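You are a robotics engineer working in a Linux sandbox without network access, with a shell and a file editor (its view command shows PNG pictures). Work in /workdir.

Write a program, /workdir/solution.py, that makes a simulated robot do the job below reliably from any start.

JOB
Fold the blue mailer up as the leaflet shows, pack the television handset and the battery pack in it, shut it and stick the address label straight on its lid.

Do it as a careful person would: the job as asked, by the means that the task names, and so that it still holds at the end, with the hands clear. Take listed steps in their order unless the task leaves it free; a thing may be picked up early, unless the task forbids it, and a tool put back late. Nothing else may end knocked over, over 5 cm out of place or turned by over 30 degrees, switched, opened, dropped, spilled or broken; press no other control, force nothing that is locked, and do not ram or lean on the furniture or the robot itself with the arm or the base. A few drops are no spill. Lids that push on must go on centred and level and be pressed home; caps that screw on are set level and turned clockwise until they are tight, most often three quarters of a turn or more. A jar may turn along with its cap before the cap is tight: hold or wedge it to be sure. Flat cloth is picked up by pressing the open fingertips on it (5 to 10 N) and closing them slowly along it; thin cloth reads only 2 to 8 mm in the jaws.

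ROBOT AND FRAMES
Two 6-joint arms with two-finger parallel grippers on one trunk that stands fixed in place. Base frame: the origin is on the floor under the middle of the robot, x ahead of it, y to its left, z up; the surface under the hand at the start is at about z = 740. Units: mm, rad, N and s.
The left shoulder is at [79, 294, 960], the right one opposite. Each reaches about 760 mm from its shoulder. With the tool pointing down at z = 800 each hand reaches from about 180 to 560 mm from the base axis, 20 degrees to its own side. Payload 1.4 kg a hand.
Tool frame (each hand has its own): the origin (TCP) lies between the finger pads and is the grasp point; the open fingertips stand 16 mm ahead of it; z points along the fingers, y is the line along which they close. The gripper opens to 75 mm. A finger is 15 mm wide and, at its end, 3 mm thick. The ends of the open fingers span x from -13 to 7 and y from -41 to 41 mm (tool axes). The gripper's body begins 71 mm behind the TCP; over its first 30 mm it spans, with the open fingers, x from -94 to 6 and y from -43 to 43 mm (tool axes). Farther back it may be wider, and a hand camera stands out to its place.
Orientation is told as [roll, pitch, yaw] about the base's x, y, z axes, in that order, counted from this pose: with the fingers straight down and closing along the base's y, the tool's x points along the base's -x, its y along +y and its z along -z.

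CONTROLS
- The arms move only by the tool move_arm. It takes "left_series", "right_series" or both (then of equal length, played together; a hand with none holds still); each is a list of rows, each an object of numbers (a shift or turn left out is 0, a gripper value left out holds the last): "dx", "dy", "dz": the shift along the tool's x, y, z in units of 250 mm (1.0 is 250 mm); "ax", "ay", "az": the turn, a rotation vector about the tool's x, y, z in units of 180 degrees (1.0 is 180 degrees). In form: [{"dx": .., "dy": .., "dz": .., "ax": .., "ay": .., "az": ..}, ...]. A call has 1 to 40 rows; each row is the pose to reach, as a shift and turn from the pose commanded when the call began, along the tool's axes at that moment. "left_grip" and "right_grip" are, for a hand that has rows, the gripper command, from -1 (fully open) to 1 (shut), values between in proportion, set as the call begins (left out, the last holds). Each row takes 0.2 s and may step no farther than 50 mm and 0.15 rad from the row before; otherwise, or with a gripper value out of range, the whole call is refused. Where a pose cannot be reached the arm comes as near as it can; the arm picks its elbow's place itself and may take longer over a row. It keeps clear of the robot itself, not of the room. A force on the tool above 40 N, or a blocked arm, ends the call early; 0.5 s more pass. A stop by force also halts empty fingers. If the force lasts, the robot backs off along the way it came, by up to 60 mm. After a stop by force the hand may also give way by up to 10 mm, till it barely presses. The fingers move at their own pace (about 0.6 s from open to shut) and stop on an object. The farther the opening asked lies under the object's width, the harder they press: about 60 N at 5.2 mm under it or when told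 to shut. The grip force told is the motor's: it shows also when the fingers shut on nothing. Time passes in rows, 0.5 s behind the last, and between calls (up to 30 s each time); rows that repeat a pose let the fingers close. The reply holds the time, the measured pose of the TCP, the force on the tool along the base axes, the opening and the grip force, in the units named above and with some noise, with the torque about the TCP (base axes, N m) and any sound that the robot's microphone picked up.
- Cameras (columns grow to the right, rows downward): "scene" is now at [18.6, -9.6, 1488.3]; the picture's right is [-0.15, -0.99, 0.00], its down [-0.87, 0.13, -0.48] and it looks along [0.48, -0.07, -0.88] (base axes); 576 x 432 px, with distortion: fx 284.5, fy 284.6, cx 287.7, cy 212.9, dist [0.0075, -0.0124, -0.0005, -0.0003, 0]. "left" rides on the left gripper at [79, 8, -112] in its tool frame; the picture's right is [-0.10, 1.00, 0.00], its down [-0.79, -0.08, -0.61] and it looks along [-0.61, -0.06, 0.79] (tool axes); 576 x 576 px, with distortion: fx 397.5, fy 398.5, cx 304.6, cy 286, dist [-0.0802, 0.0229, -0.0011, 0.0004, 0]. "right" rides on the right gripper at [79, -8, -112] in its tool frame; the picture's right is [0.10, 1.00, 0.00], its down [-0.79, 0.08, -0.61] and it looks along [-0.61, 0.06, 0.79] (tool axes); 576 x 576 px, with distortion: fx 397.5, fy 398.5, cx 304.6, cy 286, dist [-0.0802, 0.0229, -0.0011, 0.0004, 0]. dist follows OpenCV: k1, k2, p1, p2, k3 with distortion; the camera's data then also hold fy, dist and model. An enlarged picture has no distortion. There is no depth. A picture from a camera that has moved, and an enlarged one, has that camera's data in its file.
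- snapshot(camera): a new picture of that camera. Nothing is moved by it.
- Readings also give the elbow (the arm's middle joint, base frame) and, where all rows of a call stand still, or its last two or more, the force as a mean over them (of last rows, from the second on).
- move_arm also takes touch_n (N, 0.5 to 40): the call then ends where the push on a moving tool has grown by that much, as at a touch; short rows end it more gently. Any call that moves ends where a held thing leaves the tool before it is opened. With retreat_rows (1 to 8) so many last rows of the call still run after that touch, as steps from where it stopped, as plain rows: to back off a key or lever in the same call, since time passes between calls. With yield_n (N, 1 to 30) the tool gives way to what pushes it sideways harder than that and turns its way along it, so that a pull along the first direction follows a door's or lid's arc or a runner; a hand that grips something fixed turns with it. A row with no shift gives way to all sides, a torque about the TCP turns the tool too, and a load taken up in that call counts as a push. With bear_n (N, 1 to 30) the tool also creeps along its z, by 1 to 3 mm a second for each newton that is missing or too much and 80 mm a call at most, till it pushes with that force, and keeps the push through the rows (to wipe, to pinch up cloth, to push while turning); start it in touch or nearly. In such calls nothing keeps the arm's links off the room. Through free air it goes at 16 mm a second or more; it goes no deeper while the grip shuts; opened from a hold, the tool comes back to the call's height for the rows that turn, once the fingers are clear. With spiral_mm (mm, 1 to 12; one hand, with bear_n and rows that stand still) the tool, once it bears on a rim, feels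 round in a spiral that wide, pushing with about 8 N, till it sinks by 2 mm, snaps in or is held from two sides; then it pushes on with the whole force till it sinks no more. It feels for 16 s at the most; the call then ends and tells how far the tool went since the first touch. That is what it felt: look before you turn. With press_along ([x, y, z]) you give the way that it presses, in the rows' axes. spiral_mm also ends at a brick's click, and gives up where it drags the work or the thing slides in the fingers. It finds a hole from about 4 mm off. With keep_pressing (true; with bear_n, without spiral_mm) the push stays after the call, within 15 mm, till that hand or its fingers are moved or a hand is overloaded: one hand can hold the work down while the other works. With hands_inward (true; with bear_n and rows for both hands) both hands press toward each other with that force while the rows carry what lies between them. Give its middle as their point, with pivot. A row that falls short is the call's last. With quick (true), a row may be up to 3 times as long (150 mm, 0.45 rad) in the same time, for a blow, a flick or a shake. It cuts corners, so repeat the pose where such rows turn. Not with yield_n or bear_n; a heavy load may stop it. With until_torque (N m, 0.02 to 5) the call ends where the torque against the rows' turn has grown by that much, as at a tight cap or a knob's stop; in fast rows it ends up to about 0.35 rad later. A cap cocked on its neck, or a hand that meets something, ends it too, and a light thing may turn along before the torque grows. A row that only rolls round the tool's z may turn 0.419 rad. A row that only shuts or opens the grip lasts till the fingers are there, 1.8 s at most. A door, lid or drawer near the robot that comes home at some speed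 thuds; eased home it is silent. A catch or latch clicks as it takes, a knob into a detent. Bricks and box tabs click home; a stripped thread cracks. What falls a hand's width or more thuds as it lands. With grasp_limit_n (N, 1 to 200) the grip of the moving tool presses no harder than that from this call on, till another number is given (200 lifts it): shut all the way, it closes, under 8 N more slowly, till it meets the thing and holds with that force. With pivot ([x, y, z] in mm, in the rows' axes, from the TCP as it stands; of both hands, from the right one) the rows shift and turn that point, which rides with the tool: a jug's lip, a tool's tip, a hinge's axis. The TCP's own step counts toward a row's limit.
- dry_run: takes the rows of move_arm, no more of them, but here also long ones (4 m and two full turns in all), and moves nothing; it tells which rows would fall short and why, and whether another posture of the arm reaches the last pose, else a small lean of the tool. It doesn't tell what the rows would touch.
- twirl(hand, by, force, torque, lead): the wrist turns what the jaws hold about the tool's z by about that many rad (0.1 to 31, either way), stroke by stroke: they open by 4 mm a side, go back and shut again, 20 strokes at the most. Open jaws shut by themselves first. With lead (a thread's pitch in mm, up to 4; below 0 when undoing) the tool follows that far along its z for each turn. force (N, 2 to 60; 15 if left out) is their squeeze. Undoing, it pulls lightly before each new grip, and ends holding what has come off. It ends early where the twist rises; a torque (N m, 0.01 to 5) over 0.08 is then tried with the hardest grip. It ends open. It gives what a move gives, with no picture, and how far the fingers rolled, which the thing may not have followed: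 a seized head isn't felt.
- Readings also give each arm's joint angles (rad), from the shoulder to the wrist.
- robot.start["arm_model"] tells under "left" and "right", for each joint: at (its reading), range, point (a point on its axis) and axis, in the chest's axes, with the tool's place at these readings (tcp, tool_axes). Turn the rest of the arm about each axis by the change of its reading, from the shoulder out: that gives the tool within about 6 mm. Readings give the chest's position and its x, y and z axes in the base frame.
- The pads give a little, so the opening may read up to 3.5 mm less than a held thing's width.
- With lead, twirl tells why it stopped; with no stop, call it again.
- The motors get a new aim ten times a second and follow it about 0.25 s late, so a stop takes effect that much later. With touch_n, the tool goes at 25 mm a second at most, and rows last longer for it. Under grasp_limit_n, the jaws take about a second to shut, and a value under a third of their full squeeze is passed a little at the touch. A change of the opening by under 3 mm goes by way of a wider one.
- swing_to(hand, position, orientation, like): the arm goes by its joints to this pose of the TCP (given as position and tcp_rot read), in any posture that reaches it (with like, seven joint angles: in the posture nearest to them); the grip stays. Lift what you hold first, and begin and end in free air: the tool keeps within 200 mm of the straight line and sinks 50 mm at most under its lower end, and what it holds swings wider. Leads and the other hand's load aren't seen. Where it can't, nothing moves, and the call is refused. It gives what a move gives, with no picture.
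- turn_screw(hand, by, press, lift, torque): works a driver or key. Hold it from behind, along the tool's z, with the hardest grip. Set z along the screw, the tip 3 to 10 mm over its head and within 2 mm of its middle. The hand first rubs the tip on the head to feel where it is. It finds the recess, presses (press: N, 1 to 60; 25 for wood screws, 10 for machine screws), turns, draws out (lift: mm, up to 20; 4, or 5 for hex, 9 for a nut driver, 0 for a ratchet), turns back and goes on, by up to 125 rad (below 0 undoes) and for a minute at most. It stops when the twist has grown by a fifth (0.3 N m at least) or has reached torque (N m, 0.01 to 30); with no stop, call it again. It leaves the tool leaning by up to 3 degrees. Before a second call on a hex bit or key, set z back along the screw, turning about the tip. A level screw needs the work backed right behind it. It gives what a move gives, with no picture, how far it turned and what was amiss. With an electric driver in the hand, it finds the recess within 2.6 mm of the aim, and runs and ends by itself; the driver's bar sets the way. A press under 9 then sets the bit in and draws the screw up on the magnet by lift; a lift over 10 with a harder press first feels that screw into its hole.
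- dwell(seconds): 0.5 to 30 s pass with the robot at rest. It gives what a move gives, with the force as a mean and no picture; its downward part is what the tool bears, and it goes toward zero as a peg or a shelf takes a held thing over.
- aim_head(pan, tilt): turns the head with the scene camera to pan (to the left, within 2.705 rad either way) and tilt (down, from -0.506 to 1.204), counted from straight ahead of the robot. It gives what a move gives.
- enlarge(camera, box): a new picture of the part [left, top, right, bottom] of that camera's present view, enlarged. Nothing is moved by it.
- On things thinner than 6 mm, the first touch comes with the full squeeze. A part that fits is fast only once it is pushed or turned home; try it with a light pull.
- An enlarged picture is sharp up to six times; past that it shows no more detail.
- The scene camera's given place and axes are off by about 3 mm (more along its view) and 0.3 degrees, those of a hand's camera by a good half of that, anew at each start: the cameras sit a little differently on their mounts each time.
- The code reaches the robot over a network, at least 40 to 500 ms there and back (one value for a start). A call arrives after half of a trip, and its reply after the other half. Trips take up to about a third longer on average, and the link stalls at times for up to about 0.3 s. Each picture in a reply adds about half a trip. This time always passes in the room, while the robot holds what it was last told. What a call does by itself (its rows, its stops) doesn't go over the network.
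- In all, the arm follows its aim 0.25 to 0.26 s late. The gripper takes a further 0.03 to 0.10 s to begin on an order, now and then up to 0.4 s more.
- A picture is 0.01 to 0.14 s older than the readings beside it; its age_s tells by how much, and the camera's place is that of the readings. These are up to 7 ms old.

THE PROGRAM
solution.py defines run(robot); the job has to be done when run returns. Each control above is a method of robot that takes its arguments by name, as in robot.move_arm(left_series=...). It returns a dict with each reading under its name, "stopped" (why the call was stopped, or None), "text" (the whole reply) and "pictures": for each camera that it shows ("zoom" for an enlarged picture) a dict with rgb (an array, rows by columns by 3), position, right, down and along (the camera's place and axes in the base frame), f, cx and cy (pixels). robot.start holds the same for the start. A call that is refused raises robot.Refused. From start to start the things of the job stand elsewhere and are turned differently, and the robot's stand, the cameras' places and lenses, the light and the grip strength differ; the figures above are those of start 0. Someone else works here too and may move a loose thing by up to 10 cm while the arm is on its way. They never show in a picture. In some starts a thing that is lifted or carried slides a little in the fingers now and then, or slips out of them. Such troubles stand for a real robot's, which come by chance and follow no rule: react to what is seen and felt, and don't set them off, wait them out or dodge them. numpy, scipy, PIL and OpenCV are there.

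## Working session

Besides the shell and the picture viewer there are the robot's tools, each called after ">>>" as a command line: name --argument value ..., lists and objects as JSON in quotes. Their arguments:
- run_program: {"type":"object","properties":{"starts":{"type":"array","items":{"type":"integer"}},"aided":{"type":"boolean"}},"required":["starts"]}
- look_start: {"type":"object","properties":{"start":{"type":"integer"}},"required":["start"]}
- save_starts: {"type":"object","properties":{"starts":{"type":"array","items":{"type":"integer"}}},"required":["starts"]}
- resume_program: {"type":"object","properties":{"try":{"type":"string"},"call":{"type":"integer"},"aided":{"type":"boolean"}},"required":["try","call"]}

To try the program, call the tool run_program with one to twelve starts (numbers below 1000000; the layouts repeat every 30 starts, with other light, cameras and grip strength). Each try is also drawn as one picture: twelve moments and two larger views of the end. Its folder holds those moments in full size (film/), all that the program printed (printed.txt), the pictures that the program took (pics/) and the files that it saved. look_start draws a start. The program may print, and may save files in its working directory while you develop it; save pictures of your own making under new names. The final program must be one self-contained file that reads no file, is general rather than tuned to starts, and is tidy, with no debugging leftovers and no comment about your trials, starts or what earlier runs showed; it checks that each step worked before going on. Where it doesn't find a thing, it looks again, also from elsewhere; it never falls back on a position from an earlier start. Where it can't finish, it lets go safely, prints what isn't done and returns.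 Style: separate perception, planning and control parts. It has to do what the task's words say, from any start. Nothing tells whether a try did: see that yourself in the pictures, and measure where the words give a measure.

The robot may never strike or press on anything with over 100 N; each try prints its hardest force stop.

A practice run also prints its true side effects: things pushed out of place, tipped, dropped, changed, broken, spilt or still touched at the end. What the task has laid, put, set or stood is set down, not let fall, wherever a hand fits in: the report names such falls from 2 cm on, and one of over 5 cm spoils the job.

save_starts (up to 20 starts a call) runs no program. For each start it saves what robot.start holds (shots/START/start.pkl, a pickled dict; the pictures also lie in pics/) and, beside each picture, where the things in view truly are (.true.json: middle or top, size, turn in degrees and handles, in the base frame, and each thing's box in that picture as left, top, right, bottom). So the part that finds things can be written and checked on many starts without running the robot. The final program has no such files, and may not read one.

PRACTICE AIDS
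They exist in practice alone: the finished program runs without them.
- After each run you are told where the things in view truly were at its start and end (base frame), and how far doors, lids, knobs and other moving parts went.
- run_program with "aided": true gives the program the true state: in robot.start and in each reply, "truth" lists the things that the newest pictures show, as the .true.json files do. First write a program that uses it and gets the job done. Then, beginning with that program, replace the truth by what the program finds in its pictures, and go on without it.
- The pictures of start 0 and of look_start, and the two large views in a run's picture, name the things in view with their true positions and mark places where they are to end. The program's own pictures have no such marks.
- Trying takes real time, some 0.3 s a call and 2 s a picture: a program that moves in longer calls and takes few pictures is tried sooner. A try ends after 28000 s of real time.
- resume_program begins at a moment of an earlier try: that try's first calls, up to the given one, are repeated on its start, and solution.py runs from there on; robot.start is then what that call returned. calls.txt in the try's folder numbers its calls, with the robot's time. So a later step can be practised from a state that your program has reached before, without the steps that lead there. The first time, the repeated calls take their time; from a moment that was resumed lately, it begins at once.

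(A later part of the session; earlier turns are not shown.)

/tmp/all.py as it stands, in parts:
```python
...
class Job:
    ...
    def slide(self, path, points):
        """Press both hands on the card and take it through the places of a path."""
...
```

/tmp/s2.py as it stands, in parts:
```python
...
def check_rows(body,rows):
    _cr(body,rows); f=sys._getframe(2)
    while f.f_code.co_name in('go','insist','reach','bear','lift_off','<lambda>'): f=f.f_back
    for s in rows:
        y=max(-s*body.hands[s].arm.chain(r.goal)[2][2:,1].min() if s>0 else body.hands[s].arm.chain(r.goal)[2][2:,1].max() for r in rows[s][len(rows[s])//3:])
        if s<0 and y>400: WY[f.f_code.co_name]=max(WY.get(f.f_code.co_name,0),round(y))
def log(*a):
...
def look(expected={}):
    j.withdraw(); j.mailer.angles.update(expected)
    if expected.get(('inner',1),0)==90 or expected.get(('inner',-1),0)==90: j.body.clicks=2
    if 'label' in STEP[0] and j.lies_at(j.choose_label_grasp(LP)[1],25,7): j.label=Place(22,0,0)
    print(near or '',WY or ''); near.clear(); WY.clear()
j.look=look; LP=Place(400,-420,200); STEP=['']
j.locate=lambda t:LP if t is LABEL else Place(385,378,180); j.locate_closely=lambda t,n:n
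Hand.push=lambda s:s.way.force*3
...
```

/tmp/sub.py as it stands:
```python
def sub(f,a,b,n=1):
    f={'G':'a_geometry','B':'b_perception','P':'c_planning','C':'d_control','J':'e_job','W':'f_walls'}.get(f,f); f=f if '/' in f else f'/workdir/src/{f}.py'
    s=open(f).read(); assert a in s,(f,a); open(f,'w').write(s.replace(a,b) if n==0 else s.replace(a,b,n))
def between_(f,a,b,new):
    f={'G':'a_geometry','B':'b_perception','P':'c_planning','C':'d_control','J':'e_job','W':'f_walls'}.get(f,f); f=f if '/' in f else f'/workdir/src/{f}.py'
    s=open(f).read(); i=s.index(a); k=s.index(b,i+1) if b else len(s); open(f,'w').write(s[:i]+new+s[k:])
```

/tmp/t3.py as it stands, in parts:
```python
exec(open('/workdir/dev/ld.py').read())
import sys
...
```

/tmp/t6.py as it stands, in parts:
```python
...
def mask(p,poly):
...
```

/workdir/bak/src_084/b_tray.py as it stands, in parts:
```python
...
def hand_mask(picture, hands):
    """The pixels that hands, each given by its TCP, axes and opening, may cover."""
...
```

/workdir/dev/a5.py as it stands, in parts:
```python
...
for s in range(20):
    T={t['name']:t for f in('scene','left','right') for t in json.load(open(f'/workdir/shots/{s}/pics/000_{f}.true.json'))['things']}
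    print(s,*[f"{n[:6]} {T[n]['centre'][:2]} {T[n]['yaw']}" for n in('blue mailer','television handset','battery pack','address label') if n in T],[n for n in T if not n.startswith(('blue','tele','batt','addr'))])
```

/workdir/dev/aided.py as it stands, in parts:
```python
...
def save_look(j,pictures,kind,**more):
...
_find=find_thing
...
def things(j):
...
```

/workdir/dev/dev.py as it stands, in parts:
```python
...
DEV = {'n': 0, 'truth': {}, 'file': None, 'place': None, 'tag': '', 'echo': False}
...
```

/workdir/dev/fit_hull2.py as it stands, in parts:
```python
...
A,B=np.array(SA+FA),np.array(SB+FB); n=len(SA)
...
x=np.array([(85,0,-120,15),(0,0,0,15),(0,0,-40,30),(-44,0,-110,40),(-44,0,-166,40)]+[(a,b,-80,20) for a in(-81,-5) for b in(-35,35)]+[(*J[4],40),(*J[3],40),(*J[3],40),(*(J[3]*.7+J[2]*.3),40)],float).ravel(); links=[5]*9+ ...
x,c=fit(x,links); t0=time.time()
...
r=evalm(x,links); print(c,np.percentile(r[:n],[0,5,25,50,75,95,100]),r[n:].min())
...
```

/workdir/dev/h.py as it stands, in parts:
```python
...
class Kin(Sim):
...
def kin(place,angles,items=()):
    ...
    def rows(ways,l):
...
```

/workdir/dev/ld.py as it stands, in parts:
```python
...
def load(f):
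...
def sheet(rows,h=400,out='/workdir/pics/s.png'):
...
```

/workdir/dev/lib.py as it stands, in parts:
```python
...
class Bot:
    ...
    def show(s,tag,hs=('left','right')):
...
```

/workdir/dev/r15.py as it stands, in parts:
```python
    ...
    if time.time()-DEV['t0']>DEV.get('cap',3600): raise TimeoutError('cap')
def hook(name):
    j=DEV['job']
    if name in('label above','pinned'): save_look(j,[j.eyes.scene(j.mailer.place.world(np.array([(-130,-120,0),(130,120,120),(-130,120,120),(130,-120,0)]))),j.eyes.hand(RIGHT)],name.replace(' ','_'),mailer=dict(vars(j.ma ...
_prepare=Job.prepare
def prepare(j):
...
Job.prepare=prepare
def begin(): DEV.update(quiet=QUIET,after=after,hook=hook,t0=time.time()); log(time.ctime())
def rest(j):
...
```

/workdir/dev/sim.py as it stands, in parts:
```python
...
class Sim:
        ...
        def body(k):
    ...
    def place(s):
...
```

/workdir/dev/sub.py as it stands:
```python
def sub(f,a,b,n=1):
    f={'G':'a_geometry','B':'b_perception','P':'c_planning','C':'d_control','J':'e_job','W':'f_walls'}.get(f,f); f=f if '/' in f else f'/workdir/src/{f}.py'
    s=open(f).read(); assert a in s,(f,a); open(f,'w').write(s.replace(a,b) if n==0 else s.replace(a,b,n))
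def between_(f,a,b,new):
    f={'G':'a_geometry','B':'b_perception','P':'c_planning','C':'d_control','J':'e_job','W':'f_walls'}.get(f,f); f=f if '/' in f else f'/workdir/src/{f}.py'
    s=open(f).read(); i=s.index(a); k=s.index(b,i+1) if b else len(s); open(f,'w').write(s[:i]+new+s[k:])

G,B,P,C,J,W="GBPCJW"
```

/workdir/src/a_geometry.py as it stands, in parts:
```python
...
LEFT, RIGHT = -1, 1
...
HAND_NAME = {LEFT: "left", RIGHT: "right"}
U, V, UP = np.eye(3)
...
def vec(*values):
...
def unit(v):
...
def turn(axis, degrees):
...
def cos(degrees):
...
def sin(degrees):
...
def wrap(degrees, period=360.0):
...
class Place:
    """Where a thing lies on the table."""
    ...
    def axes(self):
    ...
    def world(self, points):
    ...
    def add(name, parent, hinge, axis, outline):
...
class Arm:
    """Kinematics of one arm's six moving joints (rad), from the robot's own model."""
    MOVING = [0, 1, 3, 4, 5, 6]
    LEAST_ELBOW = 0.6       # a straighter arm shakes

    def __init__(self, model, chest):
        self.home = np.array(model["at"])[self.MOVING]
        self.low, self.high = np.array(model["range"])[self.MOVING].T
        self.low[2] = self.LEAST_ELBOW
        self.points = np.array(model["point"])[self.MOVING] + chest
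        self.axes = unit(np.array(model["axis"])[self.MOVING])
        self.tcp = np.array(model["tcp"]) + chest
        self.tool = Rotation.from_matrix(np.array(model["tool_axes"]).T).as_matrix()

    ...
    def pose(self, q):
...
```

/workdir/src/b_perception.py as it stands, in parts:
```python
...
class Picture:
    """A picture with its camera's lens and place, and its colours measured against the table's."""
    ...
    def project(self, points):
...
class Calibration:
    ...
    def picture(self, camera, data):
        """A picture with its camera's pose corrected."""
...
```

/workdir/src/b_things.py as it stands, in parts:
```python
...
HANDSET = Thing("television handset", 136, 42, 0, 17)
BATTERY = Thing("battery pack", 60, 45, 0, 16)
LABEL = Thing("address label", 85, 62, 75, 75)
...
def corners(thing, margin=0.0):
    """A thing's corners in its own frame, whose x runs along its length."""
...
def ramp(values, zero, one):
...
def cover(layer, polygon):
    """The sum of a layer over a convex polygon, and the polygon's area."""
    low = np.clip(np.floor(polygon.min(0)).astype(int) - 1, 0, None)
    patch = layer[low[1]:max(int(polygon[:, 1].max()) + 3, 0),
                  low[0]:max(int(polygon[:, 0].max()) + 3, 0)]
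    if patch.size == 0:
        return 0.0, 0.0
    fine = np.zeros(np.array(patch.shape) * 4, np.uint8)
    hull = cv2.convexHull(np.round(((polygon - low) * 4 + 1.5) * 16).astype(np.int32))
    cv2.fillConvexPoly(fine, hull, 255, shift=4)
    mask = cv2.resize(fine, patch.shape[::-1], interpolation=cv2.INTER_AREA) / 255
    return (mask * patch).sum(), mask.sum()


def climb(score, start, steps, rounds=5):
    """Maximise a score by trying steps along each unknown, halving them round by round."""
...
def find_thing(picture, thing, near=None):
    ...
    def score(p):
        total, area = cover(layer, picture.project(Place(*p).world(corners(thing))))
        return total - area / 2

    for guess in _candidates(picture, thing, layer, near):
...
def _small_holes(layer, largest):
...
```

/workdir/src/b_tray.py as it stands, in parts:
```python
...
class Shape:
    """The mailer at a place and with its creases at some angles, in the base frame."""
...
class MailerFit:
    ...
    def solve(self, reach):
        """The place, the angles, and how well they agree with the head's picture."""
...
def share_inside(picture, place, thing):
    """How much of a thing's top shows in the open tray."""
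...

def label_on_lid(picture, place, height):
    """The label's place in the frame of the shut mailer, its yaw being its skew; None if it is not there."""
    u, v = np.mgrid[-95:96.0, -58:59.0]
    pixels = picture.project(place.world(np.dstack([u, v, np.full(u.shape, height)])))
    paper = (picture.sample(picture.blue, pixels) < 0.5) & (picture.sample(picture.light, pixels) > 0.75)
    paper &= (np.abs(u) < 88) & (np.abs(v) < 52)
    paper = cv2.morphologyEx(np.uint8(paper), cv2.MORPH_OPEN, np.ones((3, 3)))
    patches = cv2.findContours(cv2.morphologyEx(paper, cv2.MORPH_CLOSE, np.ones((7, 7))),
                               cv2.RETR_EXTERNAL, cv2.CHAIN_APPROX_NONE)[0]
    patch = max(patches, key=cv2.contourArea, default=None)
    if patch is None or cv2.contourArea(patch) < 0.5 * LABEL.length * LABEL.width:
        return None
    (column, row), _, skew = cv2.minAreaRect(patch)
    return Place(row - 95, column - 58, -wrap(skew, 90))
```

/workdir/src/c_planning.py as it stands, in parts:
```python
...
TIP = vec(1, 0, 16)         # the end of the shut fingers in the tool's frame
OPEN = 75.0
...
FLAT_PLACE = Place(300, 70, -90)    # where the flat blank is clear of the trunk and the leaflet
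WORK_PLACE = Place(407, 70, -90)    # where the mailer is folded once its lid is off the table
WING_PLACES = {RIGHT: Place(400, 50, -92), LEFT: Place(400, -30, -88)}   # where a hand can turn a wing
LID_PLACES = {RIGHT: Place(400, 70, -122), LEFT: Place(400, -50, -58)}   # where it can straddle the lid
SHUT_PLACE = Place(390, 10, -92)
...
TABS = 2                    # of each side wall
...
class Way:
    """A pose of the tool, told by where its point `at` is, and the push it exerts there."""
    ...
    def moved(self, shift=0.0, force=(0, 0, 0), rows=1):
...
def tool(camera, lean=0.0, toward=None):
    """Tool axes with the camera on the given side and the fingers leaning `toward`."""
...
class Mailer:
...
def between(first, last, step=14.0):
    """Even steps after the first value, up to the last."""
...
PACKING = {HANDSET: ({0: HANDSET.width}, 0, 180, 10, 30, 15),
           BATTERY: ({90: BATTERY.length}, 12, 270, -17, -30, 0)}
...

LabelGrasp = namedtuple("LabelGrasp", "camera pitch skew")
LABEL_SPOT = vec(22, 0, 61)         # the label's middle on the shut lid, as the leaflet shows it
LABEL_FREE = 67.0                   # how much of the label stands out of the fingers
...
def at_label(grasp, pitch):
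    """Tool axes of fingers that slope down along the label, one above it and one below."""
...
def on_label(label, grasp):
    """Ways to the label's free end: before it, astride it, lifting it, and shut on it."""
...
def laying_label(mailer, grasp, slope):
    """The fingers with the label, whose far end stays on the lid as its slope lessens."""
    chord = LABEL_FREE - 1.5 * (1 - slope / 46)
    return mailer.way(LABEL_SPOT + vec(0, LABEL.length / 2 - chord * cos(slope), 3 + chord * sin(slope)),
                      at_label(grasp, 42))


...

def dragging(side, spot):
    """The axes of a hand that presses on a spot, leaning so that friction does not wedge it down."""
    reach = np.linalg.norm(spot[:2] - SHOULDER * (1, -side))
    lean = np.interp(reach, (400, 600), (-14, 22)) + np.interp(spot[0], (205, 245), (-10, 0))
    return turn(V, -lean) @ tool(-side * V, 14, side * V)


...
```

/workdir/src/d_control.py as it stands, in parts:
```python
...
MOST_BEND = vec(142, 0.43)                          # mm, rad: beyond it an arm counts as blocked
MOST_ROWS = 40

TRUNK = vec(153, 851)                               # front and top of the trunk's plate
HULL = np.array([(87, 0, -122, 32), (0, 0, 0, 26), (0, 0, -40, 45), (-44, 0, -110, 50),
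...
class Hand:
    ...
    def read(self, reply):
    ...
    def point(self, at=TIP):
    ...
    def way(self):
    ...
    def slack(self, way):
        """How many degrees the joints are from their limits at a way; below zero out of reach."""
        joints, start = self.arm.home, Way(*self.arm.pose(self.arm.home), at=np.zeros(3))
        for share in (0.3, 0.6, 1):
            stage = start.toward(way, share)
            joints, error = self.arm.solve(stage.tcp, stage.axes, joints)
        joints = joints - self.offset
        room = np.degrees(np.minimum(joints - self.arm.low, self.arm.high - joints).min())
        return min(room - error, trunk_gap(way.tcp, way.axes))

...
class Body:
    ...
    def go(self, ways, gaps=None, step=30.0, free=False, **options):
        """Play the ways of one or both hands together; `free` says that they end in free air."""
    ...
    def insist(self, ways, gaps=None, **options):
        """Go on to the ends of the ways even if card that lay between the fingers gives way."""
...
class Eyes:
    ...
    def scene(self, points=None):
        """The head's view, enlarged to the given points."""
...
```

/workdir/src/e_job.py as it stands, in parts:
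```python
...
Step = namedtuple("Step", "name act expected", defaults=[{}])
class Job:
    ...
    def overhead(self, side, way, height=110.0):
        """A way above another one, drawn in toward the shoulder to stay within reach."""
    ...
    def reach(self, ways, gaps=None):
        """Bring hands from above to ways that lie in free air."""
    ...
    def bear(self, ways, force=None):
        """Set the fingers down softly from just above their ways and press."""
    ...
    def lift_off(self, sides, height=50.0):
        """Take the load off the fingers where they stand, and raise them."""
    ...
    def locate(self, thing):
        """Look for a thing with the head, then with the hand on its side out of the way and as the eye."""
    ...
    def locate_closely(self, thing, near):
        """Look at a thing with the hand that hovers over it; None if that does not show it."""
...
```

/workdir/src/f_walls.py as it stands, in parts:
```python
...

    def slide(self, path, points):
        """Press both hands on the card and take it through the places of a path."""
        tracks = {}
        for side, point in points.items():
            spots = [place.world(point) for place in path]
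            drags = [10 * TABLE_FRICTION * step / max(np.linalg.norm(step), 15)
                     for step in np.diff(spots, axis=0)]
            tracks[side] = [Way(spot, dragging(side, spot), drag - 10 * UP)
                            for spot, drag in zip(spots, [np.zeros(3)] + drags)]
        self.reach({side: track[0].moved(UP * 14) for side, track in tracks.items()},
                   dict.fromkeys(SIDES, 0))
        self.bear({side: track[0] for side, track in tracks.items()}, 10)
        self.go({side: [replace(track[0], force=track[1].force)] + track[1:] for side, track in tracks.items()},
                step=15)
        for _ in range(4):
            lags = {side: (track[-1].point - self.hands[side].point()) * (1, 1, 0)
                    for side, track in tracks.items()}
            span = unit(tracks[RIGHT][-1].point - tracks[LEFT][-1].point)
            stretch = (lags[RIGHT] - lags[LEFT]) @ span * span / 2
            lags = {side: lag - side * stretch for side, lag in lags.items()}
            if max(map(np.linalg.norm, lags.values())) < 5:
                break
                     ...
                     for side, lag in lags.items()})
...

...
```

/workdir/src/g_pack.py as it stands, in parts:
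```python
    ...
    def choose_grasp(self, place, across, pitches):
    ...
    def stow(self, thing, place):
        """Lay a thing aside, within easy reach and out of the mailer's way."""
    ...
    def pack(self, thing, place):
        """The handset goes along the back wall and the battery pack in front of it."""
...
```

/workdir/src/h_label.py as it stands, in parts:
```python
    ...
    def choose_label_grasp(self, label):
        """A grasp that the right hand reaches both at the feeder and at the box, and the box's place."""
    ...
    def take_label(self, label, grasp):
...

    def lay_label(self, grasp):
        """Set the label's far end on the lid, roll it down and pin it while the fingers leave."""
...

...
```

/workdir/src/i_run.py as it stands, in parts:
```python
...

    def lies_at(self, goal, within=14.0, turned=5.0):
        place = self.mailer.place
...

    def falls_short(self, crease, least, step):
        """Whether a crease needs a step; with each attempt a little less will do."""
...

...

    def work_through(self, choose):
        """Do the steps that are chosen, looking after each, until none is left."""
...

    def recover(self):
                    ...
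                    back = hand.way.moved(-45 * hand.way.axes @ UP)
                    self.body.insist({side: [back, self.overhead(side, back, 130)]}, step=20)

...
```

```bash
cd /workdir && python3 /tmp/t3.py 083_start11:0028 083_start11:0023 083_start11:0049 083_start11:0052 | cut -c1-120; cat > /tmp/t8.py <<'EOF'
exec(open('/workdir/dev/ld.py').read())
import json
def pic(f):
    d=json.load(open(f.replace('.png','.json'))); d['rgb']=np.array(Image.open(f).convert('RGB')); return Picture(d)
for f in sorted(glob.glob('/workdir/shots/*/pics/*_[lsr]*.png')):
    T=json.load(open(f.replace('.png','.true.json'))); T=T if isinstance(T,list) else T['things']; p=pic(f); o=''
    for th in (HANDSET,BATTERY):
        t=[x for x in T if x['name']==th.name]; g=_find(p,th)
        if g and (not t or np.hypot(g.x-t[0]['centre'][0],g.y-t[0]['centre'][1])>(12 if 'scene' in f else 30) or abs(wrap(g.yaw-t[0]['yaw'],180))>10): o+=f" WRONG {th.name[:4]} {vec(g.x,g.y,g.yaw)} {t and (t[0]['centre'],t[0]['yaw'])}"
        if t and not g and 'scene' in f: o+=f' none {th.name[:4]}'
    if o: print(f[15:],o)
EOF
python3 /tmp/t8.py
```

```text
083_start11:0028
   cand television handset [432. 456.  10.] True 0.97 0.38 False
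   cand television handset [228. 184.  10.] True 0.96 0.39 True
083_start11:0023
   cand television handset [244. 188.  10.] True 0.97 0.09 True
083_start11:0049
   cand television handset [532.  20. 140.] True 0.96 0.49 False
   cand television handset [504. 316.  60.] True 0.96 0.45 False
   cand television handset [720. 240. 110.] True 1.0 0.68 False
   cand television handset [472. 276.  50.] True 0.94 0.45 False
   cand television handset [764. 208.   0.] True 1.0 0.83 False
   cand television handset [688.  48. 150.] True 1.0 0.9 False
083_start11:0052
   cand television handset [512. 292.   0.] True 0.98 0.51 False
   cand television handset [688. 500. 110.] True 1.0 0.74 False
   cand television handset [564. 288.   0.] True 0.99 0.56 False
   cand television handset [468. 568.  50.] True 0.87 0.45 False
   cand television handset [732. 464.   0.] True 1.0 0.85 False
   cand television handset [696. 108. 150.] True 0.99 0.85 False
0/pics/000_scene.png  none batt
10/pics/000_scene.png  none batt
11/pics/000_scene.png  none batt
12/pics/000_scene.png  none batt
14/pics/000_left.png  WRONG tele [344.8 216.  242.8] ([350.0, 249.0, 749.0], -118.0)
14/pics/000_scene.png  none batt
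15/pics/000_scene.png  none tele
16/pics/000_scene.png  none tele
18/pics/000_scene.png  none batt
19/pics/000_scene.png  none tele none batt
2/pics/000_right.png  WRONG batt [577.5 244.5 189. ] ([581.0, 280.0, 748.0], 14.0)
2/pics/000_scene.png  none batt
3/pics/000_scene.png  none batt
4/pics/000_scene.png  none batt
6/pics/000_scene.png  none tele none batt
8/pics/000_left.png  WRONG batt [545.2 241.5 214. ] ([576.0, 234.0, 748.0], -147.0)
8/pics/000_scene.png  none batt
9/pics/000_scene.png  none tele none batt
```

View /workdir/pics/s.png

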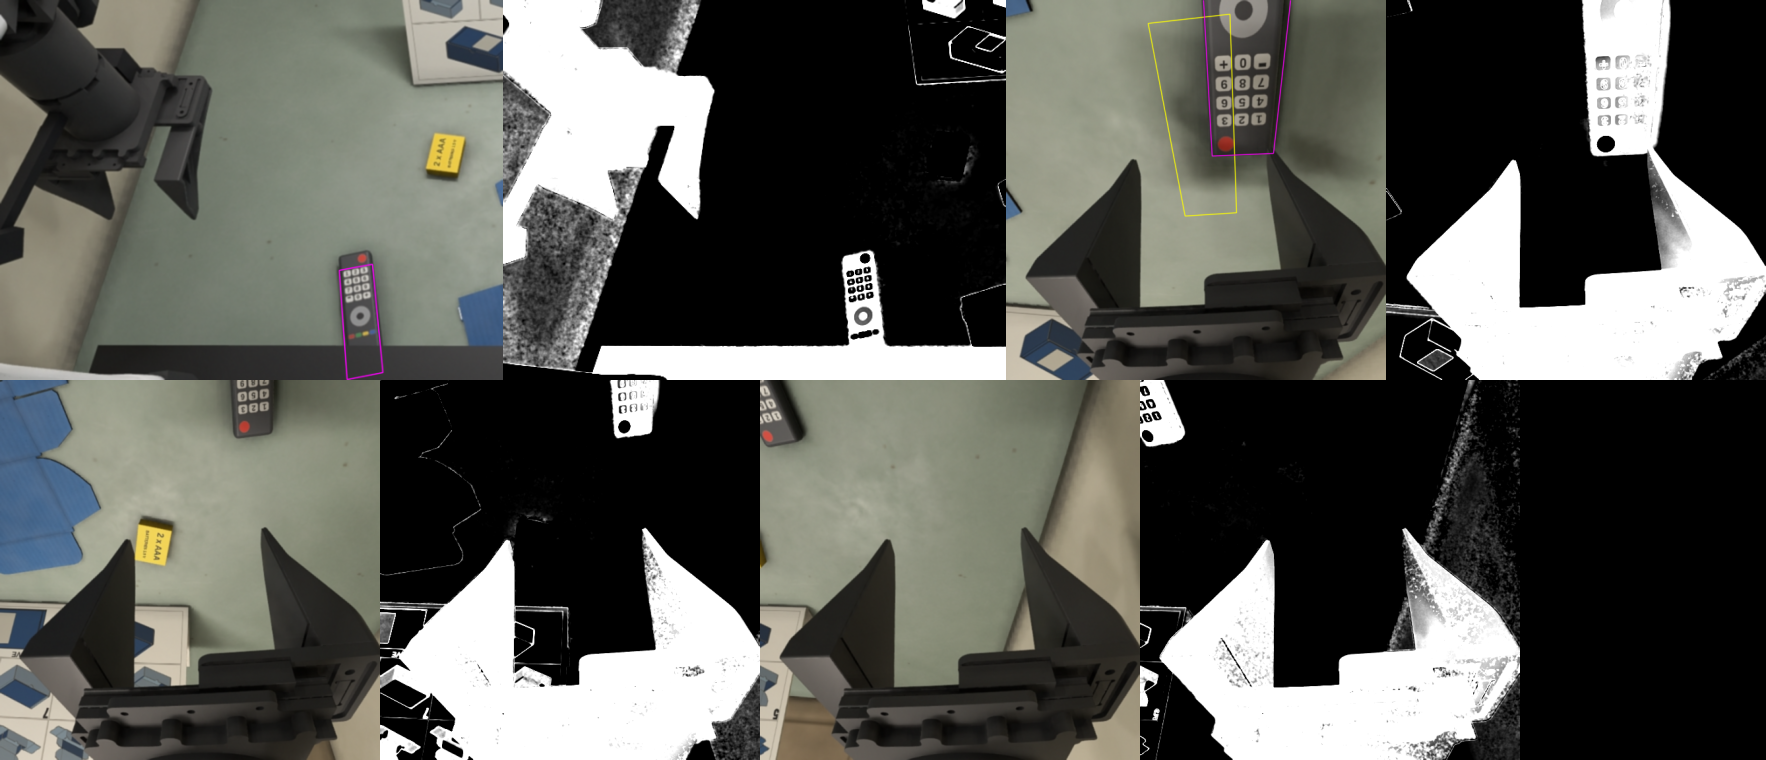

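```bash
cd /workdir && cat > /tmp/e2.py <<'EOF'
exec(open('/workdir/dev/sub.py').read())
T='/workdir/src/b_things.py'; Y='/workdir/src/b_tray.py'; K='/workdir/src/g_pack.py'; H='/workdir/src/h_label.py'; R='/workdir/src/i_run.py'
sub(T,'''        total, area = cover(layer, picture.project(Place(*p).world(corners(thing))))
        return total - area / 2
''','''        inner, outer = (cover(layer, picture.project(Place(*p).world(corners(thing, margin)))) for margin in (0, 7))
        return (1.5 * inner - 0.5 * outer) @ (1, -0.5)
''')
sub(T,'''        return 0.0, 0.0
''','''        return np.zeros(2)
''')
sub(T,'return (mask * patch).sum(), mask.sum()','return vec((mask * patch).sum(), mask.sum())')
sub(Y,'''def label_on_lid(picture''','''def label_in_hand(picture, way):
    """How the held label lies off a way along the middle of its far edge: its shifts across and along
    itself and its turn about its normal; None if it does not show."""
    paper = ramp(picture.blue, 0.6, 0.35) * ramp(picture.light, 0.7, 0.95) * ramp(picture.green, -0.03, -0.08)
    paper = np.maximum(paper, _small_holes(paper, 400))
    paper = np.where(picture.hand_mask(), np.maximum(paper, 0.5), paper)
    outline = np.array([(x * LABEL.width / 2, 0, z) for x in (-1, 1) for z in (0, -LABEL_FREE)])

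    def shown(offsets, margin=0.0):
        points = (outline + margin * np.sign(outline + 9 * UP)) @ turn(V, offsets[2]).T + vec(offsets[0], 0, offsets[1])
        return cover(paper, picture.project(way.point + points @ way.axes.T))

    def score(offsets):
        return (1.5 * shown(offsets) - 0.5 * shown(offsets, 5)) @ (1, -0.5)

    offsets = climb(score, np.zeros(3), np.diag([4.0, 4.0, 3.0]))[0]
    total, area = shown(offsets)
    return offsets if total > 0.62 * area else None


def label_on_lid(picture''')
EOF
python3 /tmp/e2.py; python3 /tmp/t2.py '/workdir/runs/08[3-9]_*/thing_*.pkl' near | cut -c1-100; python3 /tmp/t2.py '/workdir/runs/08[3-9]_*/thing_*.pkl' far; cat > /tmp/l3.py <<'EOF'
exec(open('/workdir/dev/ld.py').read())
d,P=load('/workdir/runs/084_start2/label_above_0552.pkl'); p=P[0]; (tcp,ax),g=d['hands'][RIGHT]; print(d['mailer'],tcp,ax.round(2),g,d['frames'])
m=Mailer(Place(**d['mailer']),{}); print(m.place.axes.T@ax)
j=kin(FLAT_PLACE,{})[1]; print(j.choose_label_grasp(Place(486,-358,211)))
grasp=j.choose_label_grasp(Place(486,-358,211))[0]
lax=ax@turn(V,-grasp.skew); w=Way(tcp+ax@TIP+lax@UP*LABEL_FREE,lax); print(m.place.axes.T@lax)
o=label_in_hand(p,w); print(o)
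im=np.clip(p.rgb,0,255).astype(np.uint8).copy(); hm=p.hand_mask()>0; im[hm]=im[hm]//2+np.uint8([60,0,0])
outline=np.array([(-31,0,0),(31,0,0),(31,0,-67),(-31,0,-67)])
for off,c in ((np.zeros(3),(255,255,0)),(o,(255,0,255))):
    if off is not None: cv2.polylines(im,[np.round(p.project(w.point+(outline@turn(V,off[2]).T+vec(off[0],0,off[1]))@w.axes.T)*16).astype(np.int32)],True,c,1,cv2.LINE_AA,4)
sheet([[im[100:330,200:450]]],700)
EOF
python3 /tmp/l3.py
```

```text
083_start17/thing_0021.pkl batt h 133 err [20.  -5.8 -0.5] vs near [ 8.  -1.2 -1.2] 
083_start17/thing_0023.pkl batt h 58 err [22.5 -8.5 -0.5] vs near [ 3.  -3.  -0.8] 
084_start0/thing_0387.pkl batt h 46 err None vs near None 
084_start0/thing_0411.pkl batt h 50 err None vs near None 
084_start0/thing_0435.pkl batt h 48 err None vs near None 
084_start17/thing_0021.pkl batt h 132 err [19.5 -6.2 -0.2] vs near [ 8.2 -2.  -0.8] 
084_start17/thing_0023.pkl batt h 59 err [22.  -9.5 -0.5] vs near [ 3. -3. -1.] 
084_start5/thing_0023.pkl tele h 47 err [-31.5 -29.8  -3.8] vs near [-26.2 -15.   -3. ] 
084_start5/thing_0025.pkl tele h 134 err [ 29.5 -21.5   0. ] vs near [62.5  7.2  2. ] 
084_start5/thing_0033.pkl tele h 124 err [-26.2 -19.8  -1.8] vs near [-25.5 -14.2  -1.2] 
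084_start5/thing_0035.pkl tele h 58 err [ 12.  -18.5  -1.5] vs near [39.2  0.8 -1. ] 
084_start5/thing_0037.pkl tele h 134 err [ 13.5 -17.   -1. ] vs near [0.5 0.8 0. ] 
084_start5/thing_0039.pkl tele h 67 err [ 14.  -17.   -0.8] vs near [2.2 1.  0. ] 
084_start8/thing_0021.pkl batt h 138 err [  9.5 -23.   -0.8] vs near [ 9.5 -8.   0.2] 
084_start8/thing_0023.pkl batt h 66 err [ 11.2 -24.2  -1.2] vs near [ 1.8 -1.2 -0.2] 
15 of 128
083_start11/thing_0049.pkl tele h 207 err None vs near None 
083_start11/thing_0052.pkl tele h 208 err None vs near None 
2 of 88
{'x': np.float64(396.5), 'y': np.float64(-25.0), 'yaw': np.float64(-61.0)} [390.9 -50.8 867.5] [[-0.5  0.6  0.6]
 [ 0.9  0.3  0.4]
 [-0.   0.7 -0.7]] 0.3 (300.0, 68.0, -89.0, np.float64(307.402917157008), np.float64(65.37597516269766), np.float64(-88.91410333427689))
[[-1.  -0.  -0. ]
 [-0.   0.7  0.7]
 [-0.   0.7 -0.7]]
(LabelGrasp(camera=-1, pitch=42, skew=0), Place(x=395, y=-25, yaw=-58))
[[-1.  -0.  -0. ]
 [-0.   0.7  0.7]
 [-0.   0.7 -0.7]]
[ 4.5 -7.5  0.8]
```

View /workdir/pics/s.png

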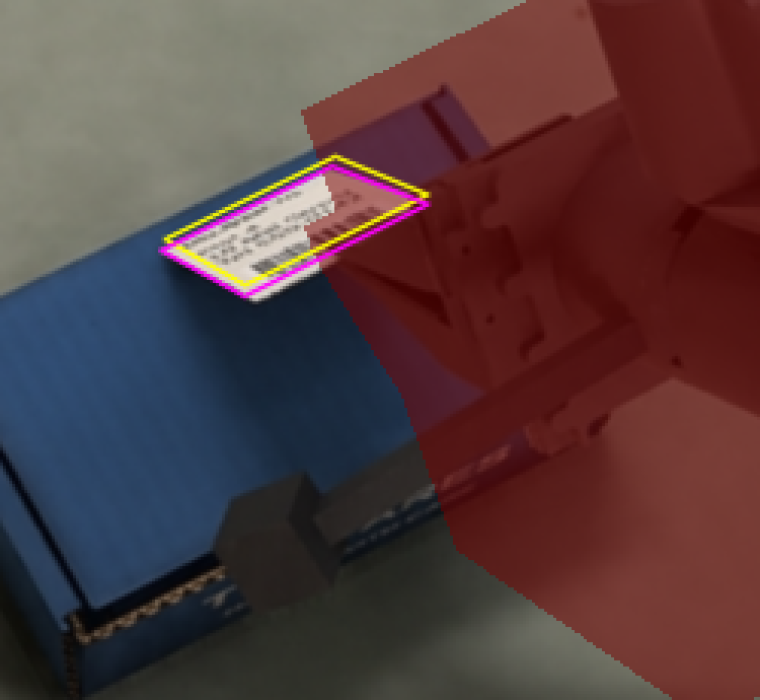

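```bash
cd /workdir && cat > /tmp/e3.py <<'EOF'
exec(open('/workdir/dev/sub.py').read())
T='/workdir/src/b_things.py'; Y='/workdir/src/b_tray.py'; K='/workdir/src/g_pack.py'; H='/workdir/src/h_label.py'; R='/workdir/src/i_run.py'
sub(Y,'''LABEL.width / 2, 0, z) for x in (-1, 1) for z in (0, -LABEL_FREE)])''','''LABEL.width / 2, 0, z) for x in (-1, 1) for z in (0, -LABEL_FREE)])''')
between_(Y,'def label_in_hand','def label_on_lid','''def label_in_hand(picture, tip, axes):
    """By how much the held label is shifted sideways and turned from where it should stand out of
    the fingertips, along the z of some axes; None if it does not show."""
    paper = ramp(picture.blue, 0.6, 0.35) * ramp(picture.light, 0.7, 0.95) * ramp(picture.green, -0.03, -0.08)
    paper = np.maximum(paper, _small_holes(paper, 400))
    paper = np.where(picture.hand_mask(), np.maximum(paper, 0.5), paper)
    signs, half = np.array([(x, 0, z) for x in (-1, 1) for z in (-1, 1)]), vec(LABEL.width, 0, LABEL_FREE) / 2

    def shown(offsets, margin=0.0):
        points = (signs * (half + margin)) @ turn(V, offsets[2]).T + vec(offsets[0], 0, offsets[1] + half[2])
        return cover(paper, picture.project(tip + points @ axes.T))

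    found = climb(lambda p: (1.5 * shown(p) - 0.5 * shown(p, 5)) @ (1, -0.5), np.zeros(3), np.diag([4.0, 4.0, 3.0]))[0]
    total, area = shown(found)
    return (found[0] - half[2] * sin(found[2]), found[2]) if total > 0.62 * area else None


''')
sub(P,'''LabelGrasp = namedtuple("LabelGrasp", "camera pitch skew")''','''LabelGrasp = namedtuple("LabelGrasp", "camera pitch skew shift", defaults=[0.0])''')
sub(P,'''    return mailer.way(LABEL_SPOT + vec(0, LABEL.length / 2 - chord * cos(slope), 3 + chord * sin(slope)),
                      at_label(grasp, 42))
''','''    point = vec(-grasp.shift * grasp.camera, LABEL.length / 2 - chord * cos(slope), 3 + chord * sin(slope))
    return mailer.way(LABEL_SPOT + point, at_label(grasp, 42))


def rubbing(mailer, label):
    """The left hand that holds the shut box, and the right one's lanes over the label."""
    holder = Way(mailer.place.world((-76, 0, LABEL_SPOT[2])), tool(-U, 38, -V), -12 * UP)
    lanes = [(u * (-1) ** index, v) for index, v in enumerate((34, 17, 0, -17, -34)) for u in (-22, 22)]
    return holder, [Way(mailer.place.world((label.x + u, label.y + v, LABEL_SPOT[2])), tool(-U, 20, V), -4 * UP)
                    for u, v in lanes]
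''')
between_(H,'    def lay_label',None,'''    def straighten_label(self, grasp):
        """Hold the label over the lid, and tell the grasp as the head sees it."""
        hand, above = self.hands[RIGHT], laying_label(self.mailer, grasp, 46)
        self.go({RIGHT: [above.moved(UP * 45), above.moved(UP * 22)]}, free=True)
        picture = self.eyes.scene(Shape(self.mailer.place, self.mailer.angles).corners + 30 * UP)
        seen = label_in_hand(picture, hand.point(), hand.pose()[1] @ turn(V, -grasp.skew))
        DEV.get("held", lambda *_: 0)(self, picture, grasp, seen)  # DEV
        if seen is None:
            return grasp
        shift, turned = seen
        return grasp._replace(skew=grasp.skew - turned * (abs(turned) > 2.5), shift=np.clip(shift, -15, 15))

    def lay_label(self, grasp):
        """Set the label's far end on the lid, roll it down and pin it while the fingers leave."""
        mailer, back = self.mailer, self.mailer.place.axes @ -V
        above = laying_label(mailer, grasp, 46)
        pin = mailer.way(LABEL_SPOT + vec(-8, 18, 0), tool(-U, 48, unit(U - 0.3 * V)))
        self.go({RIGHT: [above.moved(UP * 12)], LEFT: [pin.moved(mailer.place.axes @ vec(-110, 30, 60))]},
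                {LEFT: 0}, free=True)
        self.go({RIGHT: [above] + [laying_label(mailer, grasp, slope) for slope in between(46, 11, 8)]}, step=5)
        self.go({LEFT: [pin.moved(UP * 22)]}, free=True)
        self.bear({LEFT: pin}, 7)
        way = self.hands[RIGHT].way
        self.body.insist({RIGHT: [way.moved(rows=3)]}, {RIGHT: 14})
        self.body.insist({RIGHT: [way.moved(back * 26), way.moved(back * 36 + UP * 25)]}, step=6)
        self.lift_off(SIDES, 35)

    def stick_label(self, grasp):
        label = self.things.pop(LABEL)
        self.go({RIGHT: [on_label(label, grasp)[0].moved(UP * 50)]}, {RIGHT: OPEN}, step=45, free=True)
        self.take_label(self.locate_closely(LABEL, label) or self.locate(LABEL), grasp)
        self.things.pop(LABEL, None)
        self.lay_label(self.straighten_label(grasp))

    def rub_label(self):
        """Hold the box and stroke the label down, lane by lane from its far end."""
        holder, ways = rubbing(self.mailer, self.label)
        self.reach({LEFT: holder.moved(UP * 16), RIGHT: ways[0].moved(UP * 16)}, dict.fromkeys(SIDES, 0))
        self.bear({LEFT: holder, RIGHT: ways[0]})
        self.go({RIGHT: ways}, step=12)
        self.lift_off(SIDES)
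        self.rubbed = True
''')
between_(R,'    def falls_short','    def work_through','''    def at(self, goal, slide, step, within=14.0, holder=None):
        """A step, or first the slide that brings the mailer to where the step is done."""
        name = "slide the mailer to " + step.name
        eased = self.attempts[name]
        if self.holder == holder and self.lies_at(goal, within + 3 * eased, within / 3 + eased):
            return step
        return Step(name, partial(slide, goal))

    def falls_short(self, crease, least, step):
        """Whether a crease needs a step; with each attempt a little less will do."""
        return self.mailer.angles[crease] < least - 3 * self.attempts[step.name]

    def next_fold(self):
        """The next step toward the open tray; None once that stands."""
        angles = self.mailer.angles
        if angles["back"] < 35:
            wing = Step("raise a wing", self.open_wing, {("wing", RIGHT): 28})
            lid = Step("raise the lid", self.raise_lid, {"back": 45, "lid": 0, ("wing", RIGHT): 28})
            return self.at(FLAT_PLACE, self.shift_to, wing if angles["wing", RIGHT] < 17 else lid)
        if self.locked or max(angles["outer", side] for side in SIDES) > 20:
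            return self.next_side_wall()
        return self.at(WORK_PLACE, self.shift_to, self.next_wall_or_ear() or self.next_side_wall())

    def next_wall_or_ear(self):
        angles = self.mailer.angles
        back = Step("fold the back wall", self.fold_back_wall, {"back": 82, "lid": -33, ("wing", RIGHT): 22}
                    | {("back ear", side): -12 for side in SIDES})
        front = Step("fold the front wall", self.fold_front_wall, {"front": 82})
        for wall, step in (("back", back), ("front", front)):
            untouched = max(angles[wall + " ear", side] for side in SIDES) < 25
            if untouched and self.falls_short(wall, 77, step):
                return step
        for side in (LEFT, RIGHT):
            name = HAND_NAME[side]
            nudge = Step(f"free the {name} back ear", partial(self.nudge_back_ear, side), {("back ear", side): 38})
            if self.falls_short(("back ear", side), 24, nudge):
                return nudge
            walls = [wall for wall in ("front", "back") if angles[wall + " ear", side] < 72]
            if walls:
                return Step(f"fold the {name} ears", partial(self.fold_ears, side, walls),
                            {(wall + " ear", side): 89 for wall in walls})
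        return None

    def next_side_wall(self):
        for side in (side for side in SIDES if side not in self.locked):
            name, outer, top, inner = HAND_NAME[side], ("outer", side), ("top", side), ("inner", side)
            angles, rolled = self.mailer.angles, {outer: 90, top: 90, inner: 90}
            step = Step(f"press the {name} wall home", partial(self.press_side_wall, side), rolled)
            stands = angles[outer] > 80 and angles[top] + angles[inner] > 160
            if self.body.clicks >= TABS or stands and self.attempts[step.name] > 2:
                self.locked.add(side)
                self.body.clicks = 0
                continue
            if angles[outer] <= 33 or angles[top] + angles[inner] <= 38:
                step = Step(f"raise the {name} wall", partial(self.raise_side_wall, side),
                            {outer: 52, top: 33, inner: 33})
            elif not stands:
                step = Step(f"lock the {name} wall", partial(self.lock_side_wall, side), rolled)
            return self.at(WORK_PLACE, self.bring_tray, step, 16) if self.locked else step
        return None

    def next_packing(self):
        for thing in (HANDSET, BATTERY):
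            if thing not in self.packed:
                return self.at(WORK_PLACE, self.bring_tray,
                               Step(f"pack the {thing.name}", partial(self.fetch, thing)), 21)
        return None

    def fetch(self, thing):
        place = self.locate(thing)
        if self.choose_grasp(place, PACKING[thing][0], (PACKING[thing][1],)) is None:
            self.stow(thing, place)
            place = self.locate(thing)
        self.pack(thing, place)

    def next_shutting(self):
        """The next step toward the shut lid; None once it is shut."""
        angles = self.mailer.angles
        slope = angles["back"] + angles["lid"]
        if slope > 174:
            return None
        if slope < 100:
            jobs = [("flap", 52, RIGHT, LID_PLACES, Step("fold the tuck flap", self.fold_flap, {"flap": 63}))]
            for side in SIDES:
                wing, name = ("wing", side), HAND_NAME[side]
                jobs += [(wing, 45, side, WING_PLACES,
                          Step(f"turn the {name} wing", partial(self.fold_wing, side), {wing: 58})),
                         (wing, 85, side, LID_PLACES,
                          Step(f"crease the {name} wing", partial(self.flatten_wing, side), {wing: 92}))]
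            for crease, least, side, places, step in jobs:
                if self.falls_short(crease, least, step):
                    return self.at(places[side], partial(self.bring_tray, holder=-side), step, 17, -side)
        crease = Step("crease the lid", self.crease_lid, {"lid": 48})
        tuck = Step("tuck the lid in", self.tuck_flap, {"lid": 90, "flap": 88})
        return self.at(SHUT_PLACE, self.bring_tray, crease if slope < 122 else tuck, 18)

    def next_labelling(self):
        if self.label is not None:
            rub = Step("rub the label down", self.rub_label)
            return None if self.rubbed or self.attempts[rub.name] > 2 else rub
        if LABEL not in self.things:
            return Step("find the label", partial(self.locate, LABEL))
        grasp, place = self.choose_label_grasp(self.things[LABEL])
        return self.at(place, self.turn_box, Step("stick the label on", partial(self.stick_label, grasp)), 20)

    def take_stock(self, picture):
        """Note what is in the open tray, or where the label is on the shut lid."""
        place, angles = self.mailer.place, self.mailer.angles
        slope = angles["back"] + angles["lid"]
        if len(self.locked) == len(SIDES) and slope < 100:
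            self.packed = {thing for thing in PACKING if share_inside(picture, place, thing) > 0.2}
            log("   inside", np.round([share_inside(picture, place, t) * 100 for t in PACKING]))  # DEV
        if slope > 165:
            self.label = label_on_lid(picture, place, LABEL_SPOT[2] + 2)
            log("   label", self.label)  # DEV

''')
sub(R,'def lies_at(self, goal, within=14.0, turned=5.0):','def lies_at(self, goal, within, turned):')
sub(R,'''                    self.body.insist({side: [back, self.overhead(side, back, 130)]}, step=20)''','''                    self.body.insist({side: [back, self.overhead(side, back, 130)]}, step=20, free=True)''')
f='/workdir/dev/r15.py'
between_(f,'def hook(name):','_prepare=','''def held(j,picture,grasp,seen):
    save_look(j,[picture],'held',grasp=tuple(grasp),mailer=dict(vars(j.mailer.place))); log('   held',grasp,seen,DEV['truth'].get('address label'))
''')
sub(f,'hook=hook','held=held')
EOF
python3 /tmp/e3.py && sed -i 's/j.locate=lambda t:LP if t is LABEL else Place(385,378,180);/j.locate=lambda t:j.things.setdefault(t,LP if t is LABEL else Place(385,378,180)); j.straighten_label=lambda g:g;/; s/    if .label. in STEP\[0\] and.*/    if "label" in STEP[0] and LABEL not in j.things: j.label=Place(22,0,0)/' /tmp/s2.py && python3 - <<'EOF'
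s=open('/tmp/s2.py').read()
s=s.replace("        if s<0 and y>400","        e=round(np.degrees(min(body.hands[s].arm.solve(r.tcp,r.axes,r.goal)[0][2] for r in rows[s])))\n        if e<50: k=HAND_NAME[s]+' elbow '+f.f_code.co_name; WY[k]=min(WY.get(k,99),e)\n        if s<0 and y>400")
open('/tmp/s2.py','w').write(s)
EOF
python3 /tmp/s2.py 2>&1 | grep -v "^\[" | sed 's/\[[0-9]*\] .*//' | cut -c1-220; cat > /tmp/t9.py <<'EOF'
exec(open('/workdir/dev/ld.py').read())
for f in sorted(glob.glob('/workdir/runs/084_*/look_*.pkl')):
    d=pickle.load(open(f,'rb')); A=d['got'][1]
    if min(A['outer',1],A['outer',-1])<80 or A['inner',-1]<80 or A['back']+A['lid']>100: continue
    d,P=load(f); pl=Place(**d['got'][0]); print(f[18:-4].replace('/look_',':'),[round(share_inside(P[0],pl,t)*100) for t in PACKING],end='; ')
EOF
python3 /tmp/t9.py
```

```text
Traceback (most recent call last):
  File "/tmp/s2.py", line 33, in <module>
    try: j.work_through(c)
         ~~~~~~~~~~~~~~^^^
  File "/tmp/all.py", line 2454, in work_through
    raise Setback(f"the attempts to {step.name} failed")
Setback: the attempts to tuck the lid in failed
--- raise a wing   {'right elbow pry': 45, 'withdraw': 412}
--- raise the lid   {'withdraw': 412}
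--- slide the mailer to fold the back wall   {'withdraw': 410}
--- fold the back wall   {'withdraw': 410}
--- fold the front wall  {'left trunk': 2, 'arms': -4} {'right elbow prop_front_wall': 40, 'withdraw': 410}
--- free the left back ear   {'hold_for_ears': 410, 'left elbow nudge_back_ear': 47, 'nudge_back_ear': 408, 'withdraw': 410}
--- fold the left ears   {'hold_for_ears': 410, 'withdraw': 410}
--- free the right back ear   {'withdraw': 410}
--- fold the right ears   {'right elbow twist_ear': 37, 'withdraw': 410}
--- raise the right wall   {'withdraw': 410}
--- lock the right wall   {'withdraw': 410}
--- raise the left wall   {'iron_ridge': 401, 'withdraw': 412}
--- lock the left wall  {'arms': 2} {'withdraw': 410}
--- pack the television handset   {'withdraw': 410}
--- pack the battery pack   {'withdraw': 410}
--- slide the mailer to fold the tuck flap   
--- fold the tuck flap   
--- slide the mailer to turn the right wing   
--- turn the right wing  {'arms': -1} 
--- slide the mailer to crease the right wing   
--- crease the right wing   
--- slide the mailer to turn the left wing   
--- slide the mailer to turn the left wing   
--- turn the left wing   
--- slide the mailer to crease the left wing   
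--- crease the left wing   
--- slide the mailer to crease the lid   
--- crease the lid   {'left elbow crease_lid': 40}
--- tuck the lid in   
--- tuck the lid in   
--- tuck the lid in   
--- tuck the lid in   
--- tuck the lid in   
--- find the label   
--- slide the mailer to stick the label on  {'arms': -5} 
--- stick the label on   
--- rub the label down   
start0:0305 [2, 0]; start0:0315 [2, 0]; start0:0327 [2, 0]; start0:0339 [3, 0]; start0:0351 [3, 0]; start0:0363 [3, 0]; start0:0380 [101, 0]; start0:0394 [99, 0]; start0:0405 [100, 0]; start0:0418 [100, 0]; start0:0429 [98, 0]; start0:0442 [101, 0]; start0:0453 [101, 0]; start11:0375 [2, 0]; start11:0392 [103, 0]; start11:0410 [104, 0]; start11:0428 [104, 0]; start11:0446 [104, 0]; start11:0464 [104, 0]; start11:0482 [105, 0]; start2:0348 [2, 0]; start2:0365 [101, 0]; start2:0382 [92, 78]; start2:0390 [91, 101]; start2:0401 [88, 99]; start2:0406 [96, 74]; start2:0417 [99, 77]; start2:0422 [89, 100]; start2:0430 [89, 100]; start2:0439 [90, 100]; start2:0447 [89, 75]; start2:0454 [105, 80]; start2:0465 [106, 75]; start2:0470 [92, 89]; start2:0478 [92, 87]; start2:0486 [91, 76]; start3:0378 [2, 0]; start3:0388 [0, 0]; start3:0405 [98, 0]; start3:0423 [99, 0]; start3:0441 [98, 0]; start3:0459 [98, 0]; start3:0481 [98, 0]; start3:0499 [98, 0]; start4:0373 [2, 0]; start4:0390 [104, 0]; start4:0408 [102, 0]; start4:0426 [102, 0]; start4:0444 [105, 0]; start4:0462 [104, 0]; start4:0480 [104, 0]; start6:0310 [0, 0]; start6:0327 [0, 0]; start6:0344 [95, 0]; start8:0319 [2, 0]; start8:0336 [100, 0]; start8:0354 [101, 0]; start8:0372 [100, 0]; start8:0390 [98, 0]; start8:0408 [97, 0]; start8:0426 [100, 0]; 
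```

```bash
cd /workdir && cat > /tmp/e4.py <<'EOF'
exec(open('/workdir/dev/sub.py').read())
H='/workdir/src/h_label.py'
sub(G,'''    LEAST_ELBOW = 0.6       # a straighter arm shakes
''','''    ELBOW = 2               # among the moving joints
''')
sub(G,'self.low[2] = self.LEAST_ELBOW','self.low[self.ELBOW] = 0.35')
sub(C,'''MOST_ROWS = 40
''','''MOST_ROWS = 40
STEADY_ELBOW = 0.6                                  # rad: a straighter arm shakes in free air
''')
sub(C,'''        room = np.degrees(np.minimum(joints - self.arm.low, self.arm.high - joints).min())
''','''        room = np.degrees(min(*(joints - self.arm.low), *(self.arm.high - joints), joints[Arm.ELBOW] - STEADY_ELBOW))
''')
sub(P,'def dragging(side, spot):','def dragging(side, spot, splay):')
sub(P,'tool(-side * V, 14, side * V)','tool(-side * V, splay, side * V)')
sub(W,'def slide(self, path, points):','def slide(self, path, points, splay=14.0):')
sub(W,'dragging(side, spot)','dragging(side, spot, splay)')
sub(H,'for side in SIDES})\n        self.mailer.place = goal','for side in SIDES}, 26)\n        self.mailer.place = goal')
EOF
python3 /tmp/e4.py && sed -i 's/j.withdraw(); j.mailer.angles.update(expected)/j.withdraw(); j.mailer.angles.update(expected|held_by(j.locked))/' /tmp/s2.py && python3 /tmp/s2.py 2>&1 | grep -v "^\[" | sed 's/\[[0-9]*\] .*//' | cut -c1-220 | tail -9; grep -h -A6 "fold the front wall" runs/084_*/log.txt | grep NEAR; cat src/h_label.py | sed -n 1,28p
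```

```text
--- slide the mailer to crease the left wing   
--- crease the left wing   
--- slide the mailer to crease the lid   
--- crease the lid   
--- tuck the lid in   
--- find the label   
--- slide the mailer to stick the label on   
--- stick the label on   
--- rub the label down   
   NEAR {'left trunk': (-10, 20)}
   NEAR {'left trunk': (2, 0)}
   NEAR {'left trunk': (-8, 21)}
   NEAR {'left trunk': (4, 0)}
   NEAR {'arms': (0, 19, '5[-20,-16,-60]>5[-114,85,-103]')}
   NEAR {'arms': (7, 30, '5[-20,-16,-60]>5[-114,85,-103]')}
   NEAR {'arms': (-2, 19, '5[-20,-16,-60]>5[-114,85,-103]')}
   NEAR {'arms': (5, 3, '5[-20,-16,-60]>5[-114,85,-103]')}
   NEAR {'arms': (-3, 18, '5[-20,-16,-60]>5[-114,85,-103]')}
   NEAR {'arms': (6, 27, '5[-20,-16,-60]>5[-114,85,-103]')}
   NEAR {'arms': (-2, 18, '5[-20,-16,-60]>5[-114,85,-103]')}
   NEAR {'arms': (5, 30, '5[-20,-16,-60]>5[-114,85,-103]')}
   NEAR {'left trunk': (-2, 21)}
   NEAR {'arms': (5, 22, '5[-20,-16,-60]>5[-114,85,-103]')}
   NEAR {'left trunk': (2, 20)}
   NEAR {'left trunk': (-10, 21)}
   NEAR {'left trunk': (1, 0)}
   NEAR {'left trunk': (-5, 21)}
   NEAR {'left trunk': (8, 0)}
   NEAR {'left trunk': (-5, 21)}
   NEAR {'left trunk': (7, 0)}
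   NEAR {'left trunk': (0, 21)}
   NEAR {'arms': (3, 13, '5[-20,-16,-60]>5[-114,85,-103]')}
   NEAR {'left trunk': (-3, 21)}
   NEAR {'left trunk': (4, 20)}
   NEAR {'arms': (0, 19, '5[-20,-16,-60]>5[-114,85,-103]')}

    # ---- the label ----

    def choose_label_grasp(self, label):
        """A grasp that the right hand reaches both at the feeder and at the box, and the box's place."""
        slack = self.hands[RIGHT].slack
        for grasp, place in label_grasps():
            ways = on_label(label, grasp)
            ways += [ways[-1].moved(70 * UP)]
            ways += [laying_label(Mailer(replace(place, yaw=place.yaw + off), {}), grasp, slope)
                     for off in (-7, 7) for slope in (46, 10)]
            if all(slack(way) > 6 for way in ways):
                return grasp, place
        raise Setback("the label is out of reach")

    def turn_box(self, goal):
        goal = replace(goal, yaw=self.mailer.place.yaw + wrap(goal.yaw - self.mailer.place.yaw))
        self.slide([self.mailer.place, goal], {side: vec(76 * side, 0, LABEL_SPOT[2]) for side in SIDES}, 26)
        self.mailer.place = goal

    def take_label(self, label, grasp):
        before, astride, lifting, shut = on_label(label, grasp)
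        self.go({RIGHT: [before.moved(UP * 40), before]}, {RIGHT: 40}, step=45, free=True)
        self.go({RIGHT: [astride.moved(rows=3)]}, step=12)
        self.go({RIGHT: [lifting.moved(rows=2)]}, {RIGHT: 22})
        self.go({RIGHT: [shut.moved(rows=5)]}, {RIGHT: 0}, grasp_limit_n=200)
        self.go({RIGHT: [shut.moved(label.axes @ vec(24, 0, 75))]}, step=7)
```

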